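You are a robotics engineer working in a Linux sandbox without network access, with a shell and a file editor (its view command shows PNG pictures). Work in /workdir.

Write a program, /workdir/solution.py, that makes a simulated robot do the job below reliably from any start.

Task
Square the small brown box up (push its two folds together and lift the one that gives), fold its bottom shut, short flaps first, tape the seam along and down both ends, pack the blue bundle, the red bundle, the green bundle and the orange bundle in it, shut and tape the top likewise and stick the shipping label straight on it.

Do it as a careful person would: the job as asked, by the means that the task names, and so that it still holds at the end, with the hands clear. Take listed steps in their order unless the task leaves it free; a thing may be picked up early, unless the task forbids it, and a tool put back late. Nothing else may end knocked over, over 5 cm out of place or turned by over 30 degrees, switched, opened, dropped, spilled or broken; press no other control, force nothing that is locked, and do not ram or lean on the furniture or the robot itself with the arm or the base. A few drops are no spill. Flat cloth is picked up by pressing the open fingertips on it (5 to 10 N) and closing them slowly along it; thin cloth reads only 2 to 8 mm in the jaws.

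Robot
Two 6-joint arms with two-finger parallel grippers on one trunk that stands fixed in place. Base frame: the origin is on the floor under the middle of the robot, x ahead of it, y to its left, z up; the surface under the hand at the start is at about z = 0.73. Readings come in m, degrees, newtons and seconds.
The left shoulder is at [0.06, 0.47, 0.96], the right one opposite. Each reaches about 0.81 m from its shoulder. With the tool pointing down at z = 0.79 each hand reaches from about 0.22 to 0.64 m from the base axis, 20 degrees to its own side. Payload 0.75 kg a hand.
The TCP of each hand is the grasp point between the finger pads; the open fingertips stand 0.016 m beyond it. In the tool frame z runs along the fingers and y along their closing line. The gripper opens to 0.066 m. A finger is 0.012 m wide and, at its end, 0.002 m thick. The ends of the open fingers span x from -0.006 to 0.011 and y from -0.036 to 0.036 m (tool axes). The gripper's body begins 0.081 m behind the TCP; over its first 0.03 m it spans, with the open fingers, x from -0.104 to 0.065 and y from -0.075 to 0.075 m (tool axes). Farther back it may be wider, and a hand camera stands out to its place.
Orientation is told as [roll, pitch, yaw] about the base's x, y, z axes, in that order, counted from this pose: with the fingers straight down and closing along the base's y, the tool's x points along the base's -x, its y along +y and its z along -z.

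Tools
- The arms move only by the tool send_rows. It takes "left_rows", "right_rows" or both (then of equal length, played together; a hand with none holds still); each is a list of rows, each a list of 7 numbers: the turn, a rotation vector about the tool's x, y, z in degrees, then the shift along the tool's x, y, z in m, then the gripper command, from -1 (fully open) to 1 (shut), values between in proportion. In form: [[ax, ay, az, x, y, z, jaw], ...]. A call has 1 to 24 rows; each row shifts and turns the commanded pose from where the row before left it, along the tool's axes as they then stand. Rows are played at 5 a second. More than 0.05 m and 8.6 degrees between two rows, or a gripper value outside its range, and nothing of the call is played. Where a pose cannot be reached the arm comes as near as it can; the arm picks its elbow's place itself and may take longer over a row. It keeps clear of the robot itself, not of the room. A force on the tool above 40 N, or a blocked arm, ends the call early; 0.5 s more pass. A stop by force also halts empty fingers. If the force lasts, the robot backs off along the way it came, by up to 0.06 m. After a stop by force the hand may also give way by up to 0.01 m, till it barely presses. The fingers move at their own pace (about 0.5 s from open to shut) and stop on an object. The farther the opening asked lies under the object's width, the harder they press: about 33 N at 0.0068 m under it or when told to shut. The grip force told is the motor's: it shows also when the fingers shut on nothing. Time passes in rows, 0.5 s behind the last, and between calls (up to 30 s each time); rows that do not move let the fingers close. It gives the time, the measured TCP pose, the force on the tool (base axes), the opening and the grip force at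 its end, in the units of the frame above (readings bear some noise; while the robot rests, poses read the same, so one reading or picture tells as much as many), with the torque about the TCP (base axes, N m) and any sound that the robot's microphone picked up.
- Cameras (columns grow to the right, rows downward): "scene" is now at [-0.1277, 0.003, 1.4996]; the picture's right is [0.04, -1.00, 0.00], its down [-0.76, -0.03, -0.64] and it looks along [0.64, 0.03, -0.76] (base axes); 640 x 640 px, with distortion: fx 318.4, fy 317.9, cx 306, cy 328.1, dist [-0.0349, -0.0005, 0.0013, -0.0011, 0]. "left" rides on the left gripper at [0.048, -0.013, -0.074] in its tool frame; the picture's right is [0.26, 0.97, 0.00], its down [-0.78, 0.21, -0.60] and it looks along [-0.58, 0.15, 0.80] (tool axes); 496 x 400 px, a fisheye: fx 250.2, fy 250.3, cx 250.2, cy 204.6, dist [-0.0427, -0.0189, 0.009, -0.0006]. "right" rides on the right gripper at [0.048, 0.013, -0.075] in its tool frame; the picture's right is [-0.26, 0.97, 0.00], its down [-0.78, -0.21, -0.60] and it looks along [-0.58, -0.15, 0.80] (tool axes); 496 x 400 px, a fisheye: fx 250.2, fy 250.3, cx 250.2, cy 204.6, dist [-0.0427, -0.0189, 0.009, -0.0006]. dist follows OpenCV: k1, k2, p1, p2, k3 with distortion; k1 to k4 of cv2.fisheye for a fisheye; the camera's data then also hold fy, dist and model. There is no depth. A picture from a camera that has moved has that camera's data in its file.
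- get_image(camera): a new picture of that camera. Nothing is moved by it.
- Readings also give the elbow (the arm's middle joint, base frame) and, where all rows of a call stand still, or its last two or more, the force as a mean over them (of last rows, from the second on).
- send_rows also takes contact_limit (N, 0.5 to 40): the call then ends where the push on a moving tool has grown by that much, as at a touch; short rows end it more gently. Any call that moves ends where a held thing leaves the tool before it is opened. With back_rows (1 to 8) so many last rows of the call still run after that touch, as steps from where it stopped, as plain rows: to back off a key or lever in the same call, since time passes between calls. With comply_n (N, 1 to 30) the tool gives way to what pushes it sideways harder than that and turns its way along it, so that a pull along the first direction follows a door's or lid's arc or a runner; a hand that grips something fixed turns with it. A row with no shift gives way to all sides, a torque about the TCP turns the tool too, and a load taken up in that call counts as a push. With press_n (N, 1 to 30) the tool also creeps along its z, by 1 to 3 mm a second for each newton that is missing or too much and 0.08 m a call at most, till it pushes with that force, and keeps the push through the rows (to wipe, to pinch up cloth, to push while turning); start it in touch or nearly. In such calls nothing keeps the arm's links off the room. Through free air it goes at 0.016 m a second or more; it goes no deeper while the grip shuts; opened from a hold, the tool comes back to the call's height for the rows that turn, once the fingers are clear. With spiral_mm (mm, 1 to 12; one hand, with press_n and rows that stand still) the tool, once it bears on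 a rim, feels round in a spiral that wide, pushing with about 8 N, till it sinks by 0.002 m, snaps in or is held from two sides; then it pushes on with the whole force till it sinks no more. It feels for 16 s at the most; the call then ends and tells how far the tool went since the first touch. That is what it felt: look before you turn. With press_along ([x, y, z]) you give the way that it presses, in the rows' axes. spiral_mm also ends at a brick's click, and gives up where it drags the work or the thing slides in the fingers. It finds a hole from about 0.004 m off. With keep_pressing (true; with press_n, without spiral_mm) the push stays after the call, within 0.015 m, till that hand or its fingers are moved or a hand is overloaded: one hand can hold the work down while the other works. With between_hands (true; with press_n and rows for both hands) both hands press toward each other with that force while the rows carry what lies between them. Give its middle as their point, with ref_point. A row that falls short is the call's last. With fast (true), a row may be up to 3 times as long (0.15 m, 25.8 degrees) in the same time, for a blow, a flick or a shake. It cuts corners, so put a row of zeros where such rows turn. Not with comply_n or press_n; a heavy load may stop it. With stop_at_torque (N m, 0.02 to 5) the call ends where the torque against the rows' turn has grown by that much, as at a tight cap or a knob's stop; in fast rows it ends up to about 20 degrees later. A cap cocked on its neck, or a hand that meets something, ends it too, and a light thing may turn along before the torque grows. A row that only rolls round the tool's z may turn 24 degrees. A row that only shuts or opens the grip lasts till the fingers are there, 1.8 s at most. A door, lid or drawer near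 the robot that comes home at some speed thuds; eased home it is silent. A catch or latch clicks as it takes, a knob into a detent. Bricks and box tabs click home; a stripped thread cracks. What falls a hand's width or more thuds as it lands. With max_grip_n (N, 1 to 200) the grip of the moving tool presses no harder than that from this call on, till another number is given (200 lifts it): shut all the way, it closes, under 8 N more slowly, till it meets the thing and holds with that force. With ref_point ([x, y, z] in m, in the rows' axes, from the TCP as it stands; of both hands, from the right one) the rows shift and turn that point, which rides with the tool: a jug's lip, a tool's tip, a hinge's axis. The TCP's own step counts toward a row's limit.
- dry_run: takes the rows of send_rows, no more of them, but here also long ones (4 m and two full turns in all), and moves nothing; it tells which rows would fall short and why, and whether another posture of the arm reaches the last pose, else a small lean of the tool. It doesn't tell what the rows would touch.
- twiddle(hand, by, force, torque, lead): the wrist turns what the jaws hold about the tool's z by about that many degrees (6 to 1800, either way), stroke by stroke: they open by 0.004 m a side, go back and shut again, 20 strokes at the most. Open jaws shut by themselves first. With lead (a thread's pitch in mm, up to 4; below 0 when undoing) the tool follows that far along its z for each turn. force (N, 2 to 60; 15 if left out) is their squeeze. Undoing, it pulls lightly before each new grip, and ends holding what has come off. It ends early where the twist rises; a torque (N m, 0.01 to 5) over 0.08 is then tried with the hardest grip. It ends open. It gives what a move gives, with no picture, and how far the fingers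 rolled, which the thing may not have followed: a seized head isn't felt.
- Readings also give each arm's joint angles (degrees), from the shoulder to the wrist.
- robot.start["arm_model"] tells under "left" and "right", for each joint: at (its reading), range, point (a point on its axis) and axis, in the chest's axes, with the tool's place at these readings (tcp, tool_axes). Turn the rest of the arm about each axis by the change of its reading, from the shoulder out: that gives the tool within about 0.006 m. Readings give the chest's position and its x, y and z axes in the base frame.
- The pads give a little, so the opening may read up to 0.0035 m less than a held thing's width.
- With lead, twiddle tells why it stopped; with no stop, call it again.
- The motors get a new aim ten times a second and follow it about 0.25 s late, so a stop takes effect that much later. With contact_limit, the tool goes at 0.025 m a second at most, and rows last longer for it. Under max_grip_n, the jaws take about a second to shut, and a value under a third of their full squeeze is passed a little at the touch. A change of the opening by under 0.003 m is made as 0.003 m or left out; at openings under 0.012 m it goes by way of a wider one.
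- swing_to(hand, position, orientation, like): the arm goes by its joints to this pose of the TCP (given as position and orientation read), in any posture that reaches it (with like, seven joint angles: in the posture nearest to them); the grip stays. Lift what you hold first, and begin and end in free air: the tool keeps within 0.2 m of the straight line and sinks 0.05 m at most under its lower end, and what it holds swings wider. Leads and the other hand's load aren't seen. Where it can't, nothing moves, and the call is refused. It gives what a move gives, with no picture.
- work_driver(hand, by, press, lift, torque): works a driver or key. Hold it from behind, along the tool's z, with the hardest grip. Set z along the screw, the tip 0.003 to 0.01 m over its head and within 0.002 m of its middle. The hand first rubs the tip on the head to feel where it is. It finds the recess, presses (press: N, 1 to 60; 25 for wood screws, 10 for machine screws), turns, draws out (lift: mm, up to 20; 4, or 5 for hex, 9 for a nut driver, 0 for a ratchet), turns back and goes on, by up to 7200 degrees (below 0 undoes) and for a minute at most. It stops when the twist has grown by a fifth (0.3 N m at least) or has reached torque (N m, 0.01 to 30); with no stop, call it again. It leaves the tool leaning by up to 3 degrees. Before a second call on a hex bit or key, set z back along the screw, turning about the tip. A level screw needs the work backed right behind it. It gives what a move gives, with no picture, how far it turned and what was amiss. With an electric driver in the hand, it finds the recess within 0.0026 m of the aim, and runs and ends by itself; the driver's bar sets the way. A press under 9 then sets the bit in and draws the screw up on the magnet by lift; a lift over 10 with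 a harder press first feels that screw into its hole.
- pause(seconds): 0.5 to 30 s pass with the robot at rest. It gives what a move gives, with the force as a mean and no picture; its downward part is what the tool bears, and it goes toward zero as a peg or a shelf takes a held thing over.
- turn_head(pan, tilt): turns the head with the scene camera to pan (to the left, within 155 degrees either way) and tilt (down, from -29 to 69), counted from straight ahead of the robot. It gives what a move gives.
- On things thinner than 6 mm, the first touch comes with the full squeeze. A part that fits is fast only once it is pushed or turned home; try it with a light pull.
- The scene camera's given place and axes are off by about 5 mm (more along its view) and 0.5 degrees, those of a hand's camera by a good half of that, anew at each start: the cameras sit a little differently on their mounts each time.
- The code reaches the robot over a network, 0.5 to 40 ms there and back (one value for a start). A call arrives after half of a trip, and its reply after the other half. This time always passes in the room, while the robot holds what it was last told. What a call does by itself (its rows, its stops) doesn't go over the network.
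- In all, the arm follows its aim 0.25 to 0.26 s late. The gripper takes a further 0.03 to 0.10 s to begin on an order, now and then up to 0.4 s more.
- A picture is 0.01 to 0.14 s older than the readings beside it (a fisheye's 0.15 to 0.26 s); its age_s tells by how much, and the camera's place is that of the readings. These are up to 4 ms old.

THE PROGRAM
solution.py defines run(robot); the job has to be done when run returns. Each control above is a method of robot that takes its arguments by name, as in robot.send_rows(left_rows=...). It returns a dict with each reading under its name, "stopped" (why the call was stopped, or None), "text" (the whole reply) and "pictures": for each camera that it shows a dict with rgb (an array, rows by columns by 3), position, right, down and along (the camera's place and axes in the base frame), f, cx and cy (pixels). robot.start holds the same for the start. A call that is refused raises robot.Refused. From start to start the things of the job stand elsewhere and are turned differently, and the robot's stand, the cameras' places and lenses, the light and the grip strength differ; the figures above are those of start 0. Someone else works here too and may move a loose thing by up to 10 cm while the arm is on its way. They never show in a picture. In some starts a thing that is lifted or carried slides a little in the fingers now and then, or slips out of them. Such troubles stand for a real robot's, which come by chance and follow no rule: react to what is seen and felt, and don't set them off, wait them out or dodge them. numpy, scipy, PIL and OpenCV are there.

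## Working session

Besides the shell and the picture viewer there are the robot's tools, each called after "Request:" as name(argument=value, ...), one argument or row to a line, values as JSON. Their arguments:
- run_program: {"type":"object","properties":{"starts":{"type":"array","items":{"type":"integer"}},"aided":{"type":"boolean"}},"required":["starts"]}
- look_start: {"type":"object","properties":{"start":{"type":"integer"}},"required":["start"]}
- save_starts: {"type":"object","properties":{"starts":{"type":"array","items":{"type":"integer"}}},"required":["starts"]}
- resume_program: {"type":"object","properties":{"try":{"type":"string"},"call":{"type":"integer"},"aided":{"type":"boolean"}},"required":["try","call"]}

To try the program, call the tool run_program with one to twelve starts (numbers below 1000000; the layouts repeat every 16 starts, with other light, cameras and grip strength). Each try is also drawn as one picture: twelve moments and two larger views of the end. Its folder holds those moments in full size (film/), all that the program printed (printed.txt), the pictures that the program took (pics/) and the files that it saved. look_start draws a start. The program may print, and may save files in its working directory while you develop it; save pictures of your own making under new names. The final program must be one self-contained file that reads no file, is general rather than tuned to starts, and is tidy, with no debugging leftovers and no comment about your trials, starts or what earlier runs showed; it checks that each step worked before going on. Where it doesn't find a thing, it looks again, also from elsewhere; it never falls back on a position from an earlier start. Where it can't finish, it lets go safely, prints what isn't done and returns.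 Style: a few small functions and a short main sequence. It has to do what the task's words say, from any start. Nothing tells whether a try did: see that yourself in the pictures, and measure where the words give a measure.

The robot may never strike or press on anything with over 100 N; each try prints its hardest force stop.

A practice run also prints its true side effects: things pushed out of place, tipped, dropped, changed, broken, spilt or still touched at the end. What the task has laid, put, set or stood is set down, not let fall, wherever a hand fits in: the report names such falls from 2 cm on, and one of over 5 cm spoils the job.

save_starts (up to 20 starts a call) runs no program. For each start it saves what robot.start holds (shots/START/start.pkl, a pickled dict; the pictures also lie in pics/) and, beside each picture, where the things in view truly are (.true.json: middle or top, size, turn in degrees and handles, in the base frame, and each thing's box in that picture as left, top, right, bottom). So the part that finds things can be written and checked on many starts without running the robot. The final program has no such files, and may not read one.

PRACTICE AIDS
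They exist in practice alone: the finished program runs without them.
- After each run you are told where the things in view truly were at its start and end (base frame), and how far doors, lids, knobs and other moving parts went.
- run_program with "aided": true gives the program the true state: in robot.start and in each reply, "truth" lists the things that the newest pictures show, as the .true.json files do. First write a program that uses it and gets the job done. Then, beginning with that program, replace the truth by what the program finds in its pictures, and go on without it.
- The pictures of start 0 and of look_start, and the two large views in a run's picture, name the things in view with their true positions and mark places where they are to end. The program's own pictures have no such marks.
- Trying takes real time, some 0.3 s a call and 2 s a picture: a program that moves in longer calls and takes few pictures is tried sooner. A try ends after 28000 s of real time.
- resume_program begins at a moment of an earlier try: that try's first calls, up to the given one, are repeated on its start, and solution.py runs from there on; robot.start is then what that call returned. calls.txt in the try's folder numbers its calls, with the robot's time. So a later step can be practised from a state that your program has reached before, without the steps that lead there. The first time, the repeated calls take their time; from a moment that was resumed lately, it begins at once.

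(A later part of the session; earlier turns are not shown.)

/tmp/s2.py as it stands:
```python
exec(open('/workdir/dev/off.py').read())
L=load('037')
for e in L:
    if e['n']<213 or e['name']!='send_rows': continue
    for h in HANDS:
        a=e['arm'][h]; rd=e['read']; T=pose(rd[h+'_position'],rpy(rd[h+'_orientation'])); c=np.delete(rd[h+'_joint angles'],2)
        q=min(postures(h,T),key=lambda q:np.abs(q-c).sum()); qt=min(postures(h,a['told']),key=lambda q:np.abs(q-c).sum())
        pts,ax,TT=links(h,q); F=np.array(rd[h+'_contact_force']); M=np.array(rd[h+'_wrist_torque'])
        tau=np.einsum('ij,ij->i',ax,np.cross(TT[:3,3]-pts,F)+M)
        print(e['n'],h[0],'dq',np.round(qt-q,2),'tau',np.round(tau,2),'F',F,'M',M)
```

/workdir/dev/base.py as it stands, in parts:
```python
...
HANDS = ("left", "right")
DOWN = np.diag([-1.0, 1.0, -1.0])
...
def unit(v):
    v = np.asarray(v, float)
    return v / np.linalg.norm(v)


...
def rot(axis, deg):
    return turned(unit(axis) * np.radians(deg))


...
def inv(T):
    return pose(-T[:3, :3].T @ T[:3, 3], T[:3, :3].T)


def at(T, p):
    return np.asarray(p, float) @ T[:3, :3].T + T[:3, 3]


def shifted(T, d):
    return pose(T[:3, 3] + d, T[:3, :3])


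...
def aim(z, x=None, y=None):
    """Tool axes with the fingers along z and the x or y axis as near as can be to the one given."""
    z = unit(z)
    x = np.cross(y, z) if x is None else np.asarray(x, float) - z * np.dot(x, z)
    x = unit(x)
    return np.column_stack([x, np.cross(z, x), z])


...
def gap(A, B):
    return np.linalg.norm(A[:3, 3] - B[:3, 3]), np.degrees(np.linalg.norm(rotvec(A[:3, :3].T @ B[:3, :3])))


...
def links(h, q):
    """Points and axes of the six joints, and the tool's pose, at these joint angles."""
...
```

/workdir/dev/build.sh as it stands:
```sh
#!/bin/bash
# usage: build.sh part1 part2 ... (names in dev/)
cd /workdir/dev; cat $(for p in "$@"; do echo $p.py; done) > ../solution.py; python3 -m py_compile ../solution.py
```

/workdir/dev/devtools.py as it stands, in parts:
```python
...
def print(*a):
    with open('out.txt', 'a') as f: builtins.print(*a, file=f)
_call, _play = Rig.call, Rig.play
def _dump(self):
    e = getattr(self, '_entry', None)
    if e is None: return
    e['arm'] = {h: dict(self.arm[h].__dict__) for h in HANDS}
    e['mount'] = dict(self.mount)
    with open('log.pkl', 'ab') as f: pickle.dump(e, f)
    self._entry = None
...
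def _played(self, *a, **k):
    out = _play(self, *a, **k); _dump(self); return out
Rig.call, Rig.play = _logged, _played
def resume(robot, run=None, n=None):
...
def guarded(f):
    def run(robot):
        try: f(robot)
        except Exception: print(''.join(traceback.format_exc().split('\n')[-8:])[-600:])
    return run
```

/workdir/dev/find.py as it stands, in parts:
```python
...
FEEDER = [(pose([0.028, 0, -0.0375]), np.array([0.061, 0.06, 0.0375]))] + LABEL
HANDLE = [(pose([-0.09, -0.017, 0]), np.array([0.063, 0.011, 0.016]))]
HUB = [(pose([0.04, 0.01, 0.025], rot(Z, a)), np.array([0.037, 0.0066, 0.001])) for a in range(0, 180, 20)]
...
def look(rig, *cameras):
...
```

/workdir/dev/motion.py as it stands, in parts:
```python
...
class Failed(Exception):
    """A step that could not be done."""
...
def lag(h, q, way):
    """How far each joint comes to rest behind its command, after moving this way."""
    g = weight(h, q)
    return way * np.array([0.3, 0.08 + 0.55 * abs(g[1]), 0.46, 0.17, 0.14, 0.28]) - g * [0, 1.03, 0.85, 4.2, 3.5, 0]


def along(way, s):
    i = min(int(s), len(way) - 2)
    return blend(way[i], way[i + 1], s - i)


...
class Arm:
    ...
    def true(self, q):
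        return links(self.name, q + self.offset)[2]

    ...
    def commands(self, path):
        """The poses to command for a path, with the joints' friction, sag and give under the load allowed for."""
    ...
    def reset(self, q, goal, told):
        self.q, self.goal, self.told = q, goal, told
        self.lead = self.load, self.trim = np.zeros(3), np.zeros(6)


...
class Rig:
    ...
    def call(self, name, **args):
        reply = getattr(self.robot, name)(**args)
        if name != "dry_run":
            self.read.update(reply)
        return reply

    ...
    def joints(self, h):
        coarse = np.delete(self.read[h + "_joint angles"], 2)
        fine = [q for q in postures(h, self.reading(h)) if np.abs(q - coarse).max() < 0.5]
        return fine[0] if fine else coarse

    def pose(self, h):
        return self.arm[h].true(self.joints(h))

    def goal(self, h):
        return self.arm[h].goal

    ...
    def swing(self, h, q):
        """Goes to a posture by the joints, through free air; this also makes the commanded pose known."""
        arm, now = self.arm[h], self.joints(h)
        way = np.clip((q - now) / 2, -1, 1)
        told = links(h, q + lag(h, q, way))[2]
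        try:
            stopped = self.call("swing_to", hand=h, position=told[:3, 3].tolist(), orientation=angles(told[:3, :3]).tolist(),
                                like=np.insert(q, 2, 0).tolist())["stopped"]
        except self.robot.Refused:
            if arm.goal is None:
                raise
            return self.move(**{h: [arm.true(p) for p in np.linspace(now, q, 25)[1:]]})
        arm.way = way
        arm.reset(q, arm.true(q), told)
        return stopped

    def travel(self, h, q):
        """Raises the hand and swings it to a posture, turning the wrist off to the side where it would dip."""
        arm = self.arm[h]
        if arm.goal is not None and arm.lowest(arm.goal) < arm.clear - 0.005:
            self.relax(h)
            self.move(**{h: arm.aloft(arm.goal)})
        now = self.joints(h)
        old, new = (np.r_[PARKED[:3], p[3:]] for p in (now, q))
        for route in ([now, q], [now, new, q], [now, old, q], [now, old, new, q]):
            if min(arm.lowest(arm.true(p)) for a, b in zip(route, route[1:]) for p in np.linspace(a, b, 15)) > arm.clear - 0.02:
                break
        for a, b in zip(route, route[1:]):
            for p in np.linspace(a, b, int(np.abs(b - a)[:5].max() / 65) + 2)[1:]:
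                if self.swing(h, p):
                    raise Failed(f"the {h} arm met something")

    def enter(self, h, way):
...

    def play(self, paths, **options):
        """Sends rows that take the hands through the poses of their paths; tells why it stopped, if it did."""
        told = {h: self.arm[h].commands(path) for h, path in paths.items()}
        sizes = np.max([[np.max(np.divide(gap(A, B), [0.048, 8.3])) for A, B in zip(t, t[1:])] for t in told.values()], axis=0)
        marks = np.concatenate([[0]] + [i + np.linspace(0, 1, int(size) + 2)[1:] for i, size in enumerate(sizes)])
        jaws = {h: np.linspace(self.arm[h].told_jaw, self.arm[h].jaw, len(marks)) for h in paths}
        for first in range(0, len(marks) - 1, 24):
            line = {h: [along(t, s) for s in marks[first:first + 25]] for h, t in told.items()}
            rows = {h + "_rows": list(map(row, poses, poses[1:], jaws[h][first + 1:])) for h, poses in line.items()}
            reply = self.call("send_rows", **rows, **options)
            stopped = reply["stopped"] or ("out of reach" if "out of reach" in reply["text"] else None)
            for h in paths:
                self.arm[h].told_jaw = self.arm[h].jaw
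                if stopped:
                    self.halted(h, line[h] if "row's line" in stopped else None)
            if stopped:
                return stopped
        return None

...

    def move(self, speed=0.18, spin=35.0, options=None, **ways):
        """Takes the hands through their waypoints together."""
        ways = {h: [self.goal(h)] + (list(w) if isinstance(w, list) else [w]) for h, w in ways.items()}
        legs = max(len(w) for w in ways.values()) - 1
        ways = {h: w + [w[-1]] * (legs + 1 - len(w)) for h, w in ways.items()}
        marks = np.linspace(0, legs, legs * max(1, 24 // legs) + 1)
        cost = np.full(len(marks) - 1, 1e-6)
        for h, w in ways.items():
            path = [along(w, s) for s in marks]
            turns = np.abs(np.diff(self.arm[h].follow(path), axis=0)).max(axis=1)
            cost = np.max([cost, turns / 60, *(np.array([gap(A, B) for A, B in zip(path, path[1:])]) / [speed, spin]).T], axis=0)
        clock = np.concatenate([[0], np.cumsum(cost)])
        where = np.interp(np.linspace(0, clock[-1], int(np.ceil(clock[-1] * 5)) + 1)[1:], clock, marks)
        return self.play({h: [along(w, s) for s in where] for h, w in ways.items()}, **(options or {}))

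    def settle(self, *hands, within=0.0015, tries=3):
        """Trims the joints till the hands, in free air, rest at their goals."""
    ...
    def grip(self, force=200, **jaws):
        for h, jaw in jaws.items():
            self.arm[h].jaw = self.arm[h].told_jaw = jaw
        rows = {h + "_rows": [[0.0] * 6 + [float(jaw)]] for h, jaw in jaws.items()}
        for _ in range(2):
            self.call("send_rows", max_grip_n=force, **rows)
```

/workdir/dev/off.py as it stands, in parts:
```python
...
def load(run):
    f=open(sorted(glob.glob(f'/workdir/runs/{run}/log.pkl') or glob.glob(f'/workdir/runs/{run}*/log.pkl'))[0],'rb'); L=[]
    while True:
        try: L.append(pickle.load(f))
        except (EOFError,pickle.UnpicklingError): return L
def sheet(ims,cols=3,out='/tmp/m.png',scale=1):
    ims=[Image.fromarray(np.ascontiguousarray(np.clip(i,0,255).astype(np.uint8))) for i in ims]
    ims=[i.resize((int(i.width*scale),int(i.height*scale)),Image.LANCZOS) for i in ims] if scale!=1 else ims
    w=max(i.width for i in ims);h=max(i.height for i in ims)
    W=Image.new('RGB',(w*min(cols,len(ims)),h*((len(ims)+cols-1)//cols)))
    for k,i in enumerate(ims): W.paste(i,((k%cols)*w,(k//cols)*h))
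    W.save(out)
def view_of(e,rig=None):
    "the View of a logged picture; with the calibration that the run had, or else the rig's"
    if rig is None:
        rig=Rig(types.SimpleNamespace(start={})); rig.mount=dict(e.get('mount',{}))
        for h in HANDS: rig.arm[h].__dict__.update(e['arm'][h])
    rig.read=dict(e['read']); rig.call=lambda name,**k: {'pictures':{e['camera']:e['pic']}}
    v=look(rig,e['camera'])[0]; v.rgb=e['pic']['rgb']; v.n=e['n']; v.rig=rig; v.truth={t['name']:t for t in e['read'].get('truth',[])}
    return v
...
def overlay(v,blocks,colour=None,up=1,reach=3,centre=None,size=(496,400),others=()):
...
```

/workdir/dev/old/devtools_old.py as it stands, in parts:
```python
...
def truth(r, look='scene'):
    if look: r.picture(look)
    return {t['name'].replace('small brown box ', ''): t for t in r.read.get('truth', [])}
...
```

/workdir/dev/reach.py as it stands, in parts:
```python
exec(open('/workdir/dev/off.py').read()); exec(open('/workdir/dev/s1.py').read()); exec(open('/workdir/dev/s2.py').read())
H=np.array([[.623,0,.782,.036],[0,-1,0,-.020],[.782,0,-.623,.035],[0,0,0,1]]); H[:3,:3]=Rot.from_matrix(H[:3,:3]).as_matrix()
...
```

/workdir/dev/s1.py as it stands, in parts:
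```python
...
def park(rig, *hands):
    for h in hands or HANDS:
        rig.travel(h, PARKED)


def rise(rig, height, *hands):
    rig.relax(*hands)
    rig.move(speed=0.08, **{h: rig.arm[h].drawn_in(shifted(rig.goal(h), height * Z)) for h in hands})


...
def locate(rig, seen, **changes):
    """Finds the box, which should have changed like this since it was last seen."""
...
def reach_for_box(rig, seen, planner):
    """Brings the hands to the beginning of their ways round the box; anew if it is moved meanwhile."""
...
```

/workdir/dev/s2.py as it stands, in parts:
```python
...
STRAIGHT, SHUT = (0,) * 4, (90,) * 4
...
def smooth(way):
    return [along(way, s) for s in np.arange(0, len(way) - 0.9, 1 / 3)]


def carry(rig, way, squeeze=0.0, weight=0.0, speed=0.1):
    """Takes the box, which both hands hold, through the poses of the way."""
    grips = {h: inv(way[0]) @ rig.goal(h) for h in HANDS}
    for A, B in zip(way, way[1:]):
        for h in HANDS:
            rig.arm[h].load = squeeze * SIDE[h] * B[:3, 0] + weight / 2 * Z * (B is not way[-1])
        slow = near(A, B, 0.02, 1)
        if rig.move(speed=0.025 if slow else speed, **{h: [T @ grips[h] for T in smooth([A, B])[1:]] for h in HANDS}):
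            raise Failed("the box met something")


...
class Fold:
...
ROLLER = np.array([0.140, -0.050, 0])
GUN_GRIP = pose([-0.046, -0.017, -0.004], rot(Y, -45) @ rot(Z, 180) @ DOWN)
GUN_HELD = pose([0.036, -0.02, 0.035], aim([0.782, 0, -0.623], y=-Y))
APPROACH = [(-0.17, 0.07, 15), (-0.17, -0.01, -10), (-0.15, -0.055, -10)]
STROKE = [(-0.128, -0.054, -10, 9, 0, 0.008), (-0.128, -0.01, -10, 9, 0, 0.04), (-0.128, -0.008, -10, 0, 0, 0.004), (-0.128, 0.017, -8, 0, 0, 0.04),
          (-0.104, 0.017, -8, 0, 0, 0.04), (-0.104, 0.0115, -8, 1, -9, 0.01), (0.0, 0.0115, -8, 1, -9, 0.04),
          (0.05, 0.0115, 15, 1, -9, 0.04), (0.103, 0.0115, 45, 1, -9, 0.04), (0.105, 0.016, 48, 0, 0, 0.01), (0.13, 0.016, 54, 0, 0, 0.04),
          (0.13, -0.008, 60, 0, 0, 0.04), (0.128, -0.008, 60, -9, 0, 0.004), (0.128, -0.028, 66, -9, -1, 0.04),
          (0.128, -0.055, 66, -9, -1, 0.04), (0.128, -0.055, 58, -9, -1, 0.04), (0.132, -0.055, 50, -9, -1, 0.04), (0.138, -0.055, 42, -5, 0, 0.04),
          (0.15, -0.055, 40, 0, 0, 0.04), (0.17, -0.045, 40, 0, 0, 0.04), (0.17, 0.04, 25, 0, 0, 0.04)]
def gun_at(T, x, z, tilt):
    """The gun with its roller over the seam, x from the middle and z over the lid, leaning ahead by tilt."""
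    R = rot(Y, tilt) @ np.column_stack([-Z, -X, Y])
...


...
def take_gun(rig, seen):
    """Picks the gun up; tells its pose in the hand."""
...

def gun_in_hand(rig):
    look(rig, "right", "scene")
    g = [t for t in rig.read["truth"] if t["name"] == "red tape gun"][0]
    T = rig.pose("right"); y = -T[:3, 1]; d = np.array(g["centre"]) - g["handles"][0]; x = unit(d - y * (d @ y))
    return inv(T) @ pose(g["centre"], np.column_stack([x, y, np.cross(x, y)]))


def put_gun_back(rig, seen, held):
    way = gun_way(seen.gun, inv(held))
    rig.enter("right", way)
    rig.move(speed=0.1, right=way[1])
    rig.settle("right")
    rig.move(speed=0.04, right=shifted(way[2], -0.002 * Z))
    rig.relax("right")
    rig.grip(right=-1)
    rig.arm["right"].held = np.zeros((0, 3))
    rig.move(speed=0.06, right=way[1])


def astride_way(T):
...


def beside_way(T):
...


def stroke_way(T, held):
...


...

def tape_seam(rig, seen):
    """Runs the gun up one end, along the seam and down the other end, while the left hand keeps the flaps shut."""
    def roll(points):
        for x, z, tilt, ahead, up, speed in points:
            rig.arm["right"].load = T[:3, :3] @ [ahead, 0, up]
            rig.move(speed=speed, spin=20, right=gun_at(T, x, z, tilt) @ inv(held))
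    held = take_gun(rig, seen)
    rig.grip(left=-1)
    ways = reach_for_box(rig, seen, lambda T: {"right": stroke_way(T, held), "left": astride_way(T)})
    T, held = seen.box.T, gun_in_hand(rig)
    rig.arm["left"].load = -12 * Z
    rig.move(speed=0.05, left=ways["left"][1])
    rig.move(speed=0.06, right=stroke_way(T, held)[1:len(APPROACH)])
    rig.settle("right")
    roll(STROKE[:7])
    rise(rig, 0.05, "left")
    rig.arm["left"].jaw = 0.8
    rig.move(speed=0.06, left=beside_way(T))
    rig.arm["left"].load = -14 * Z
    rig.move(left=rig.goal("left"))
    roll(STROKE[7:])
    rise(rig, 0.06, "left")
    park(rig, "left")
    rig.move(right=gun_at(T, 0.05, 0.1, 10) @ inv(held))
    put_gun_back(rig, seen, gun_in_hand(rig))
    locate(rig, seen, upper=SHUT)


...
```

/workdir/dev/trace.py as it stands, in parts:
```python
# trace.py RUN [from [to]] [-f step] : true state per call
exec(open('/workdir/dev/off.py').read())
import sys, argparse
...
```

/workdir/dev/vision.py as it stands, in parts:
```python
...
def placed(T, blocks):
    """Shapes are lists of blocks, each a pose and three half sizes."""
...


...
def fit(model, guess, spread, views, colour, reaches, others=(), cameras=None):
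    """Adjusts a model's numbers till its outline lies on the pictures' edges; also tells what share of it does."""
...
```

View /tmp/m.png

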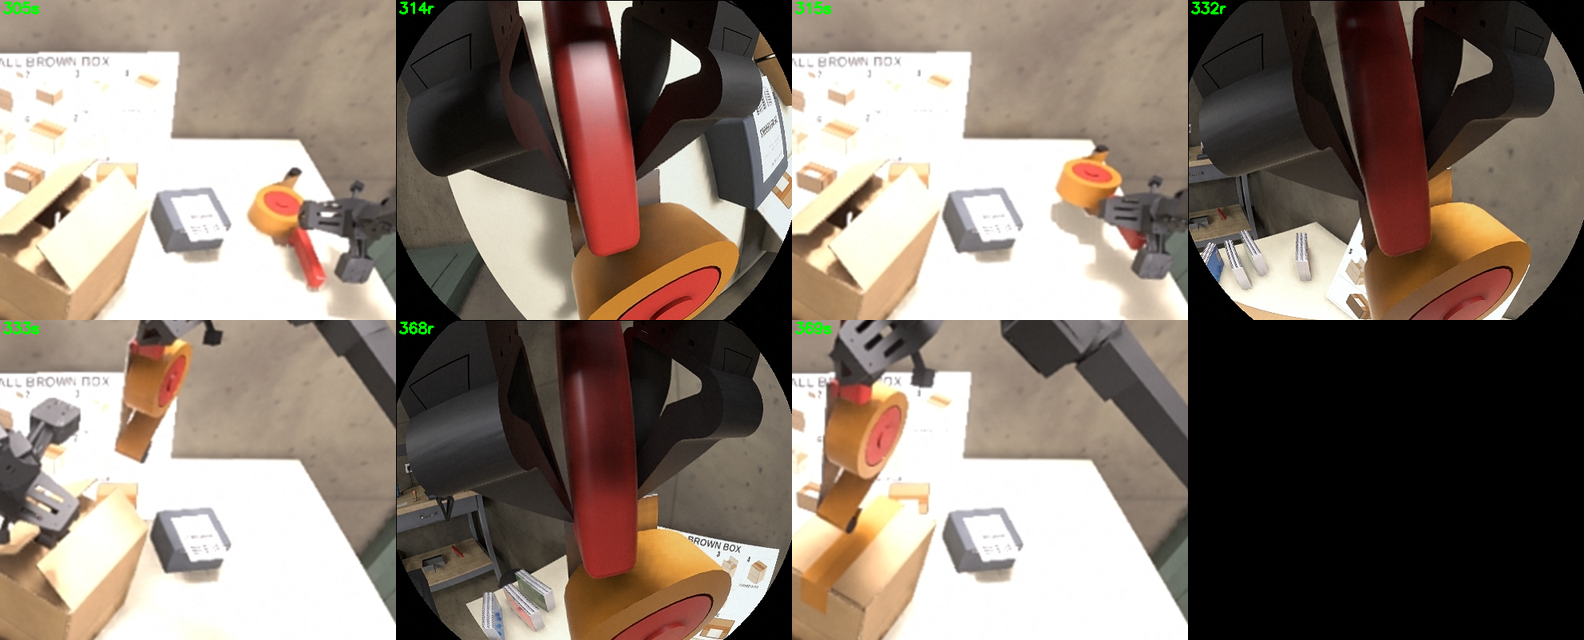

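```bash
cd /workdir; cat > /tmp/gf.py <<'E'
__name__='x'
exec(open('/workdir/dev/reach.py').read())
import sys
def true_gun(v,P):
    g=v.truth['red tape gun']; d=unit(np.array(g['centre'])-g['handles'][0]); z=unit(np.cross(d,-P[:3,1])); x=rot(z,-np.degrees(np.arctan2(.017,.09)))@d
    return inv(P)@pose(g['centre'],aim(z,x=x))
def held_at(p):
    return pose([p[0],0,p[1]],rot(Y,p[2]))@GUN_HELD@pose(GUN_GRIP[:3,3],rot(Z,p[3]))@pose(-GUN_GRIP[:3,3]+p[4]*Y)
ims=[]
for run in sys.argv[1:]:
  L=load(run)
  for i,e in enumerate(L):
    if 'gun_in_hand' in e['stack'] and e.get('camera')=='right' and 'pic' in e:
        V=[view_of(e),view_of(L[i+1])]; P=V[0].rig.pose('right'); Ht=true_gun(V[0],P); o=f'{run} {e["n"]}'
        for views in (V[:1],V):
            p,share=fit(lambda p: placed(P@held_at(p),HANDLE+HUB),np.zeros(5),[.006,.006,5,3,.001],views,'red',(30,20,10,5,3))
            d=at(held_at(p),ROLLER)-at(Ht,ROLLER)
            o+=f' | {np.round(p*[1e3,1e3,1,1,1e3],1)} sh{share:.2f} roller err {np.round(d@Ht[:3,:3]*1000)}'
        print(o,'nominal',np.round((at(GUN_HELD,ROLLER)-at(Ht,ROLLER))@Ht[:3,:3]*1000))
        ims+=[overlay(V[0],placed(P@held_at(p),HANDLE+HUB),'red'),overlay(V[1],placed(P@held_at(p),HANDLE+HUB),'red',up=3,centre=at(P,[0,0,.05]))]
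sheet(ims[:8],4,scale=.8)
E
python3 /tmp/gf.py 071_start10
```

```text
071_start10 314 | [ 2.7  6.8  1.4  1.1 -2.6] sh0.58 roller err [ 4.  9. -3.] | [ 3.6  0.9 -0.7  0.4 -3.3] sh0.52 roller err [ 0.  6. -5.] nominal [-3.  8. -5.]
071_start10 332 | [ 2.6  1.1  0.1 -2.  -0.6] sh0.44 roller err [-5. -7. -3.] | [ 3.2  5.3  0.6 -0.4 -0.9] sh0.61 roller err [-0. -2. -4.] nominal [-6.  0. -5.]
071_start10 368 | [ 4.4  5.9 -0.4 -1.9 -1.2] sh0.38 roller err [ 2.  6. -3.] | [ 4.2  4.3 -0.8 -2.2 -1.7] sh0.56 roller err [ 0.  4. -4.] nominal [-5. 13. -2.]
```

View /tmp/m.png

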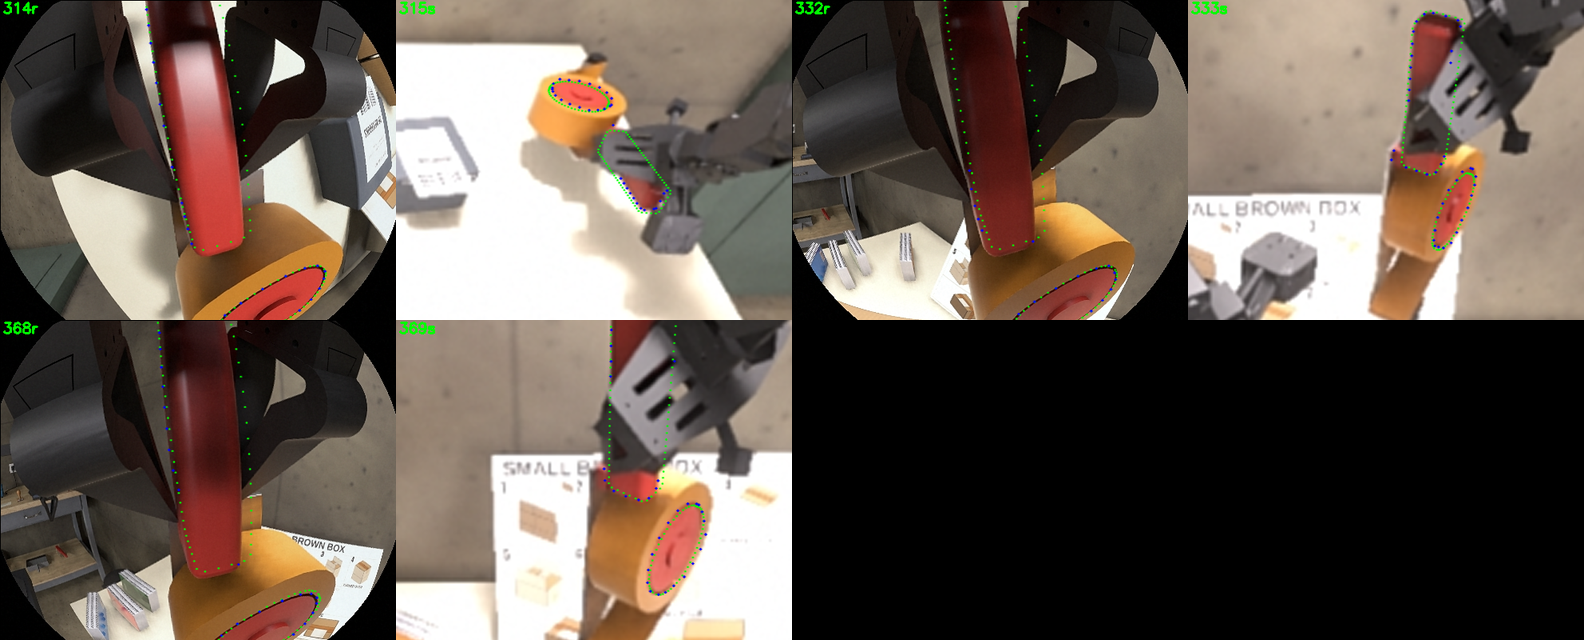

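```bash
cd /workdir; cat >> /tmp/gf.py <<'E'
for hy,hz,r in ((.011,.016,.004),(.011,.016,.007),(.010,.016,.005),(.009,.016,.004)):
  HANDLE=[(pose([-0.09,-0.017,0]),np.array([.063,hy,hz-r])),(pose([-0.09,-0.017,0]),np.array([.063,hy-r,hz]))]
  print(hy,hz,r)
  for i,e in enumerate(L):
    if 'gun_in_hand' in e['stack'] and e.get('camera')=='right' and 'pic' in e:
        V=[view_of(e),view_of(L[i+1])]; P=V[0].rig.pose('right'); Ht=true_gun(V[0],P); o=f'  {e["n"]}'
        for views in (V[:1],V):
            p,share=fit(lambda p: placed(P@held_at(p),HANDLE+HUB),np.zeros(5),[.006,.006,5,3,.001],views,'red',(30,20,10,5,3))
            d=at(held_at(p),ROLLER)-at(Ht,ROLLER)
            o+=f' | {np.round(p*[1e3,1e3,1,1,1e3],1)} sh{share:.2f} roller err {np.round(d@Ht[:3,:3]*1000)}'
        print(o)
E
python3 /tmp/gf.py 071_start10 | tail -16
```

```text
0.011 0.016 0.004
  314 | [ 3.7  5.4  0.2  1.1 -2.3] sh0.75 roller err [ 4. 10. -5.] | [ 3.2  2.4  0.1  0.7 -3.4] sh0.58 roller err [ 1.  7. -4.]
  332 | [ 2.4  7.2  1.7  0.2 -1.7] sh0.52 roller err [ 1. -1. -2.] | [ 2.6  4.9  1.   0.5 -2.3] sh0.61 roller err [-0. -1. -3.]
  368 | [ 4.7  8.7  0.2 -2.4 -1.8] sh0.54 roller err [ 4.  4. -3.] | [ 3.5  5.   0.1 -2.6 -2.3] sh0.57 roller err [ 0.  3. -2.]
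0.011 0.016 0.007
  314 | [ 4.1  3.9 -0.6  0.9 -2.2] sh0.76 roller err [ 3.  9. -7.] | [ 3.2  2.4  0.1  0.2 -2.8] sh0.59 roller err [ 1.  6. -4.]
  332 | [ 2.4  5.6  1.4 -0.4 -1.8] sh0.62 roller err [-1. -3. -2.] | [ 2.3  5.7  1.6 -0.4 -1.7] sh0.67 roller err [-1. -3. -1.]
  368 | [ 4.9  8.8  0.2 -2.2 -1.9] sh0.57 roller err [ 4.  5. -3.] | [ 2.9  6.1  0.4 -1.9 -1.5] sh0.54 roller err [ 1.  6. -2.]
0.01 0.016 0.005
  314 | [ 3.2  6.1  0.6  0.5 -1.1] sh0.52 roller err [ 4.  9. -4.] | [ 3.   2.3  0.2  0.1 -2.5] sh0.53 roller err [ 1.  6. -4.]
  332 | [ 1.9  7.2  2.1 -0.6 -0.9] sh0.62 roller err [ 0. -3. -1.] | [ 2.2  5.8  1.5 -0.3 -1.2] sh0.67 roller err [-1. -2. -2.]
  368 | [ 5.   9.3  0.1 -1.7 -1.7] sh0.52 roller err [ 5.  7. -3.] | [ 3.2  5.7 -0.  -1.5 -1.6] sh0.53 roller err [ 1.  7. -3.]
0.009 0.016 0.004
  314 | [ 2.7  5.2  0.8 -0.  -0.9] sh0.52 roller err [ 2.  7. -4.] | [ 2.7 -4.2 -1.4 -2.4 -0.8] sh0.51 roller err [-6. -0. -5.]
  332 | [ 2.6  5.8  1.2 -0.4 -1. ] sh0.59 roller err [-0. -2. -2.] | [ 2.5  5.8  1.4 -0.4 -1. ] sh0.65 roller err [-0. -2. -2.]
  368 | [ 3.2  3.7 -1.1  0.1 -0.9] sh0.19 roller err [-0. 13. -5.] | [ 3.4  6.  -0.2 -0.9 -1.6] sh0.49 roller err [ 2.  9. -4.]
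```

```bash
cd /workdir; python3 - <<'E'
exec(open('/workdir/dev/off.py').read())
L=load('071_start10'); 
for e in L:
    if e['n'] in (372,373): print(e['read']['stopped'])
s=open('dev/find.py').read()
s=s.replace("HANDLE = [(pose([-0.09, -0.017, 0]), np.array([0.063, 0.011, 0.016]))]","HANDLE = [(pose([-0.09, -0.017, 0]), np.array([0.063, *half])) for half in ((0.0105, 0.011), (0.0055, 0.016))]")
open('dev/find.py','w').write(s)
s=open('dev/s2.py').read()
old=s[s.index("def gun_in_hand"):s.index("def put_gun_back")]
new='''def gun_in_hand(rig):
    """The gun's pose in the right hand, from its red parts."""
    def held(p):
        return pose([p[0], 0, p[1]], rot(Y, p[2])) @ GUN_HELD @ pose(GUN_GRIP[:3, 3], rot(Z, p[3])) @ pose(p[4] * Y - GUN_GRIP[:3, 3])
    views, T = look(rig, "right", "scene"), rig.pose("right")
    p, share = fit(lambda p: placed(T @ held(p), HANDLE + HUB), np.zeros(5), [0.006, 0.006, 5, 3, 0.001], views, "red", (30, 20, 10, 5, 3))
    print('gun', rig.n, np.round(p*[1e3,1e3,1,1,1e3],1), round(share,2))
    return held(p)


'''
s=s.replace(old,new)
s=s.replace("GUN_HELD = pose([0.036, -0.02, 0.035]","GUN_HELD = pose([0.039, -0.021, 0.038]")
old=s[s.index("def tape_seam"):s.index("FLOOR =")]
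new='''def roll(rig, T, held, points, felt):
    """Leads the gun through points of its stroke; felt is how far off its plan the roller has met the box."""
    for x, z, tilt, ahead, up, speed in points:
        load = rig.arm["right"].load = T[:3, :3] @ [ahead, 0, up]
        rig.move(speed=speed, spin=20, right=shifted(gun_at(T, x, z, tilt) @ inv(held), felt))
        if np.linalg.norm(load) > 8:
            n = unit(load)
            felt += n * np.clip((at(rig.pose("right") @ held, ROLLER) - at(rig.goal("right") @ held, ROLLER)) @ n, -0.006, 0.006)
            print('   felt', rig.n, x, z, np.round(felt @ T[:3,:3]*1000,1))


def tape_seam(rig, seen):
    """Runs the gun up one end, along the seam and down the other end, while the left hand keeps the flaps shut."""
    held = take_gun(rig, seen)
    rig.grip(left=-1)
    ways = reach_for_box(rig, seen, lambda T: {"right": stroke_way(T, held), "left": astride_way(T)})
    T, held, felt = seen.box.T, gun_in_hand(rig), np.zeros(3)
    rig.arm["left"].load = -12 * Z
    rig.move(speed=0.05, left=ways["left"][1])
    rig.move(speed=0.06, right=stroke_way(T, held)[1:len(APPROACH)])
    rig.settle("right")
    roll(rig, T, held, STROKE[:7], felt)
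    rise(rig, 0.05, "left")
    rig.arm["left"].jaw = 0.8
    rig.move(speed=0.06, left=beside_way(T))
    rig.arm["left"].load = -14 * Z
    rig.move(left=rig.goal("left"))
    roll(rig, T, held, STROKE[7:], felt)
    rise(rig, 0.06, "left")
    park(rig, "left")
    rig.move(right=gun_at(T, 0.0, 0.08, 10) @ inv(held))
    put_gun_back(rig, seen, gun_in_hand(rig))
    locate(rig, seen, upper=SHUT)


'''
s=s.replace(old,new)
open('dev/s2.py','w').write(s)
E
python3 dev/trace.py 071_start10 334 366 -t F 2>/dev/null | cut -c1-150
```

```text
stopped in row 11 (right hand): the held thing left the tool; the commanded pose is now the measured one
stopped in row 12 (right hand): the force on the tool passed its limit at 40 N (the readings are from after the stop); the commanded pose is now the measured one
== 071_start10 818 calls 943.9 s
334 tape_seam/_played box[409 -96 874] az141 th90 b90 f90 l91 r92 L[-2 0 4]F[ 0  0 20]
335 tape_seam/_played box[409 -96 874] az141 th90 b90 f90 l91 r92 R[2 1 -3]F[14  4  0]
336 tape_seam/settle/_played box[409 -96 874] az141 th90 b90 f90 l91 r92 R[0 2 -2]F[12  3 -3]
337 tape_seam/settle/_played box[409 -96 874] az141 th90 b90 f90 l91 r92 R[0 -2 1]F[14  4 -2]
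338 tape_seam/settle/_played box[409 -96 874] az141 th90 b90 f90 l91 r92 R[-1 -1 6]F[-11  -3  -8]
339 tape_seam/roll box[409 -96 874] az141 th90 b90 f90 l91 r92 R[-6 9 2]F[11 -1 -3]
340 tape_seam/roll box[409 -96 874] az141 th90 b90 f90 l91 r92 R[-8 11 4]F[ -7  -9 -10]
341 tape_seam/roll box[409 -96 874] az141 th90 b90 f90 l91 r92 R[-2 1 3]F[-10  -4  -8]
342 tape_seam/roll box[409 -96 874] az141 th90 b90 f90 l91 r92 R[-1 -1 3]F[-10  -4  -9]
343 tape_seam/roll box[409 -96 874] az141 th90 b90 f90 l91 r92 R[-0 -0 1]F[13  5  2]
344 tape_seam/roll box[409 -96 874] az141 th90 b90 f90 l92 r92 R[-3 -0 0]F[10  4  8]
345 tape_seam/roll box[409 -96 874] az141 th90 b90 f90 l92 r92 R[-3 -0 0]F[8 4 6]
346 tape_seam/rise box[409 -96 874] az141 th90 b90 f90 l92 r92 L[-2 -1 1]F[ 0 -1 -4]
347 tape_seam/_played box[409 -96 874] az141 th90 b90 f90 l92 r92 L[0 1 3]F[ 4 -3 10]
348 tape_seam/_played box[409 -96 874] az141 th90 b90 f90 l92 r92 L[1 1 2]F[ 5 -5 20]
349 tape_seam/roll box[409 -96 874] az141 th90 b90 f90 l92 r92 R[0 -1 3]F[-1 -6  3]
350 tape_seam/roll box[409 -96 874] az141 th90 b90 f90 l92 r92 R[-1 -1 -7]F[  0 -10   0]
351 tape_seam/roll box[409 -96 874] az141 th90 b90 f90 l92 r92 R[-1 -1 1]F[  0 -12  -8]
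352 tape_seam/roll box[409 -96 874] az141 th90 b90 f90 l92 r92 R[-1 -2 -2]F[  0 -14  -8]
353 tape_seam/roll box[409 -96 874] az141 th90 b90 f90 l92 r92 R[-1 -2 -2]F[ 0  1 -2]
354 tape_seam/roll box[409 -96 874] az141 th90 b90 f90 l92 r92 R[12 -5 -3]F[-4  9 -6]
355 tape_seam/roll box[409 -96 874] az141 th90 b90 f90 l92 r92 R[16 -7 -2]F[ -3 -11  -4]
356 tape_seam/roll box[409 -96 874] az141 th90 b90 f90 l92 r92 R[16 -6 -2]F[-4  4 -1]
357 tape_seam/roll box[409 -96 874] az141 th90 b90 f90 l92 r92 R[18 -8 -4]F[-4 17 -4]
358 tape_seam/roll box[409 -96 874] az141 th90 b90 f90 l92 r92 R[23 -9 -3]F[-3 15 -3]
359 tape_seam/roll box[409 -96 874] az141 th90 b90 f90 l92 r92 R[19 -8 -0]F[ 0 14 -4]
360 tape_seam/roll box[409 -96 874] az141 th90 b90 f90 l92 r92 R[-1 -2 -1]F[-1 -4 -6]
361 tape_seam/roll box[409 -96 874] az141 th90 b90 f90 l92 r92 R[-1 -2 -1]F[  1 -14  -6]
362 tape_seam/roll box[409 -96 874] az141 th90 b90 f90 l92 r92 R[-1 -1 -3]F[ 0  1 -7]
363 tape_seam/rise box[415 -93 874] az143 th90 b90 f90 l92 r92 L[2 4 0]F[-11  11  -4]
366 tape_seam/_played box[415 -93 874] az143 th90 b90 f90 l92 r92 R[2 -3 0]F[ -3  -4 -11]
```

```bash
cd /workdir; python3 - <<'E'
exec(open('/workdir/dev/off.py').read())
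L=load('071_start10'); 
print([(e['n'],l[7:]) for e in L if 330<e['n']<372 for l in e['read']['text'].split('\n') if 'heard' in l])
s=open('dev/s2.py').read()
old=s[s.index("def roll(rig"):s.index("def tape_seam")]
new='''def roll(rig, T, held, points):
    for x, z, tilt, ahead, up, speed in points:
        rig.arm["right"].load = T[:3, :3] @ [ahead, 0, up]
        rig.move(speed=speed, spin=20, right=gun_at(T, x, z, tilt) @ inv(held))


'''
s=s.replace(old,new).replace(", felt)",")").replace("T, held, felt = seen.box.T, gun_in_hand(rig), np.zeros(3)","T, held = seen.box.T, gun_in_hand(rig)")
s=s.replace('''        if rig.move(speed=0.025 if slow else speed, **{h: [T @ grips[h] for T in smooth([A, B])[1:]] for h in HANDS}):
            raise Failed("the box met something")
''','''        rig.move(speed=0.025 if slow else speed, **{h: [T @ grips[h] for T in smooth([A, B])[1:]] for h in HANDS})
''')
open('dev/s2.py','w').write(s)
s=open('dev/motion.py').read()
old=s[s.index("    def play(self"):s.index("    def move(self")]
new='''    def play(self, paths):
        """Sends rows that take the hands through the poses of their paths."""
        told = {h: self.arm[h].commands(path) for h, path in paths.items()}
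        sizes = np.max([[np.max(np.divide(gap(A, B), [0.048, 8.3])) for A, B in zip(t, t[1:])] for t in told.values()], axis=0)
        marks = np.concatenate([[0]] + [i + np.linspace(0, 1, int(size) + 2)[1:] for i, size in enumerate(sizes)])
        jaws = {h: np.linspace(self.arm[h].told_jaw, self.arm[h].jaw, len(marks)) for h in paths}
        for first in range(0, len(marks) - 1, 24):
            line = {h: [along(t, s) for s in marks[first:first + 25]] for h, t in told.items()}
            reply = self.call("send_rows", **{h + "_rows": list(map(row, poses, poses[1:], jaws[h][first + 1:])) for h, poses in line.items()})
            for h in paths:
                self.arm[h].told_jaw = self.arm[h].jaw
            if reply["stopped"] or "out of reach" in reply["text"]:
                self.halt(paths, reply["stopped"] or "a pose is out of reach")

    def halt(self, hands, reason):
        """After a stop the hands are told to be where they are."""
        for h in hands:
            q = self.joints(h)
            self.arm[h].reset(q, self.pose(h), links(h, q + lag(h, q, 0))[2])
        raise Failed(reason)

'''
s=s.replace(old,new)
s=s.replace("def move(self, speed=0.18, spin=35.0, options=None, **ways):","def move(self, speed=0.18, spin=35.0, **ways):").replace("return self.play({h: [along(w, s) for s in where] for h, w in ways.items()}, **(options or {}))","self.play({h: [along(w, s) for s in where] for h, w in ways.items()})")
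s=s.replace('''        arm.reset(q, arm.true(q), told)
        return stopped
''','''        arm.reset(q, arm.true(q), told)
        if stopped:
            self.halt([h], stopped)
''')
s=s.replace('''                if self.swing(h, p):
                    raise Failed(f"the {h} arm met something")
''','''                self.swing(h, p)
''')
open('dev/motion.py','w').write(s)
s=open('dev/devtools.py').read()
s=s.replace('''    out = _play(self, *a, **k); _dump(self); return out
''','''    try: return _play(self, *a, **k)
    finally: _dump(self)
''')
s=s.replace('''        except Exception: print(''.join(traceback.format_exc().split('\\n')[-8:])[-600:])''','''        except Exception as x: print('EXC', repr(x)[:200], '<-', ' '.join(f"{t.name}:{t.lineno}" for t in traceback.extract_tb(x.__traceback__)[1:]))''')
open('dev/devtools.py','w').write(s)
E
dev/build.sh base motion vision find s1 s2 devtools t3
```

```text
[(339, 'rip'), (340, 'rip'), (344, 'rip'), (345, 'rip, rip'), (349, 'rip, rip, rip'), (350, 'rip, rip'), (354, 'rip'), (355, 'rip'), (362, 'snap')]
```

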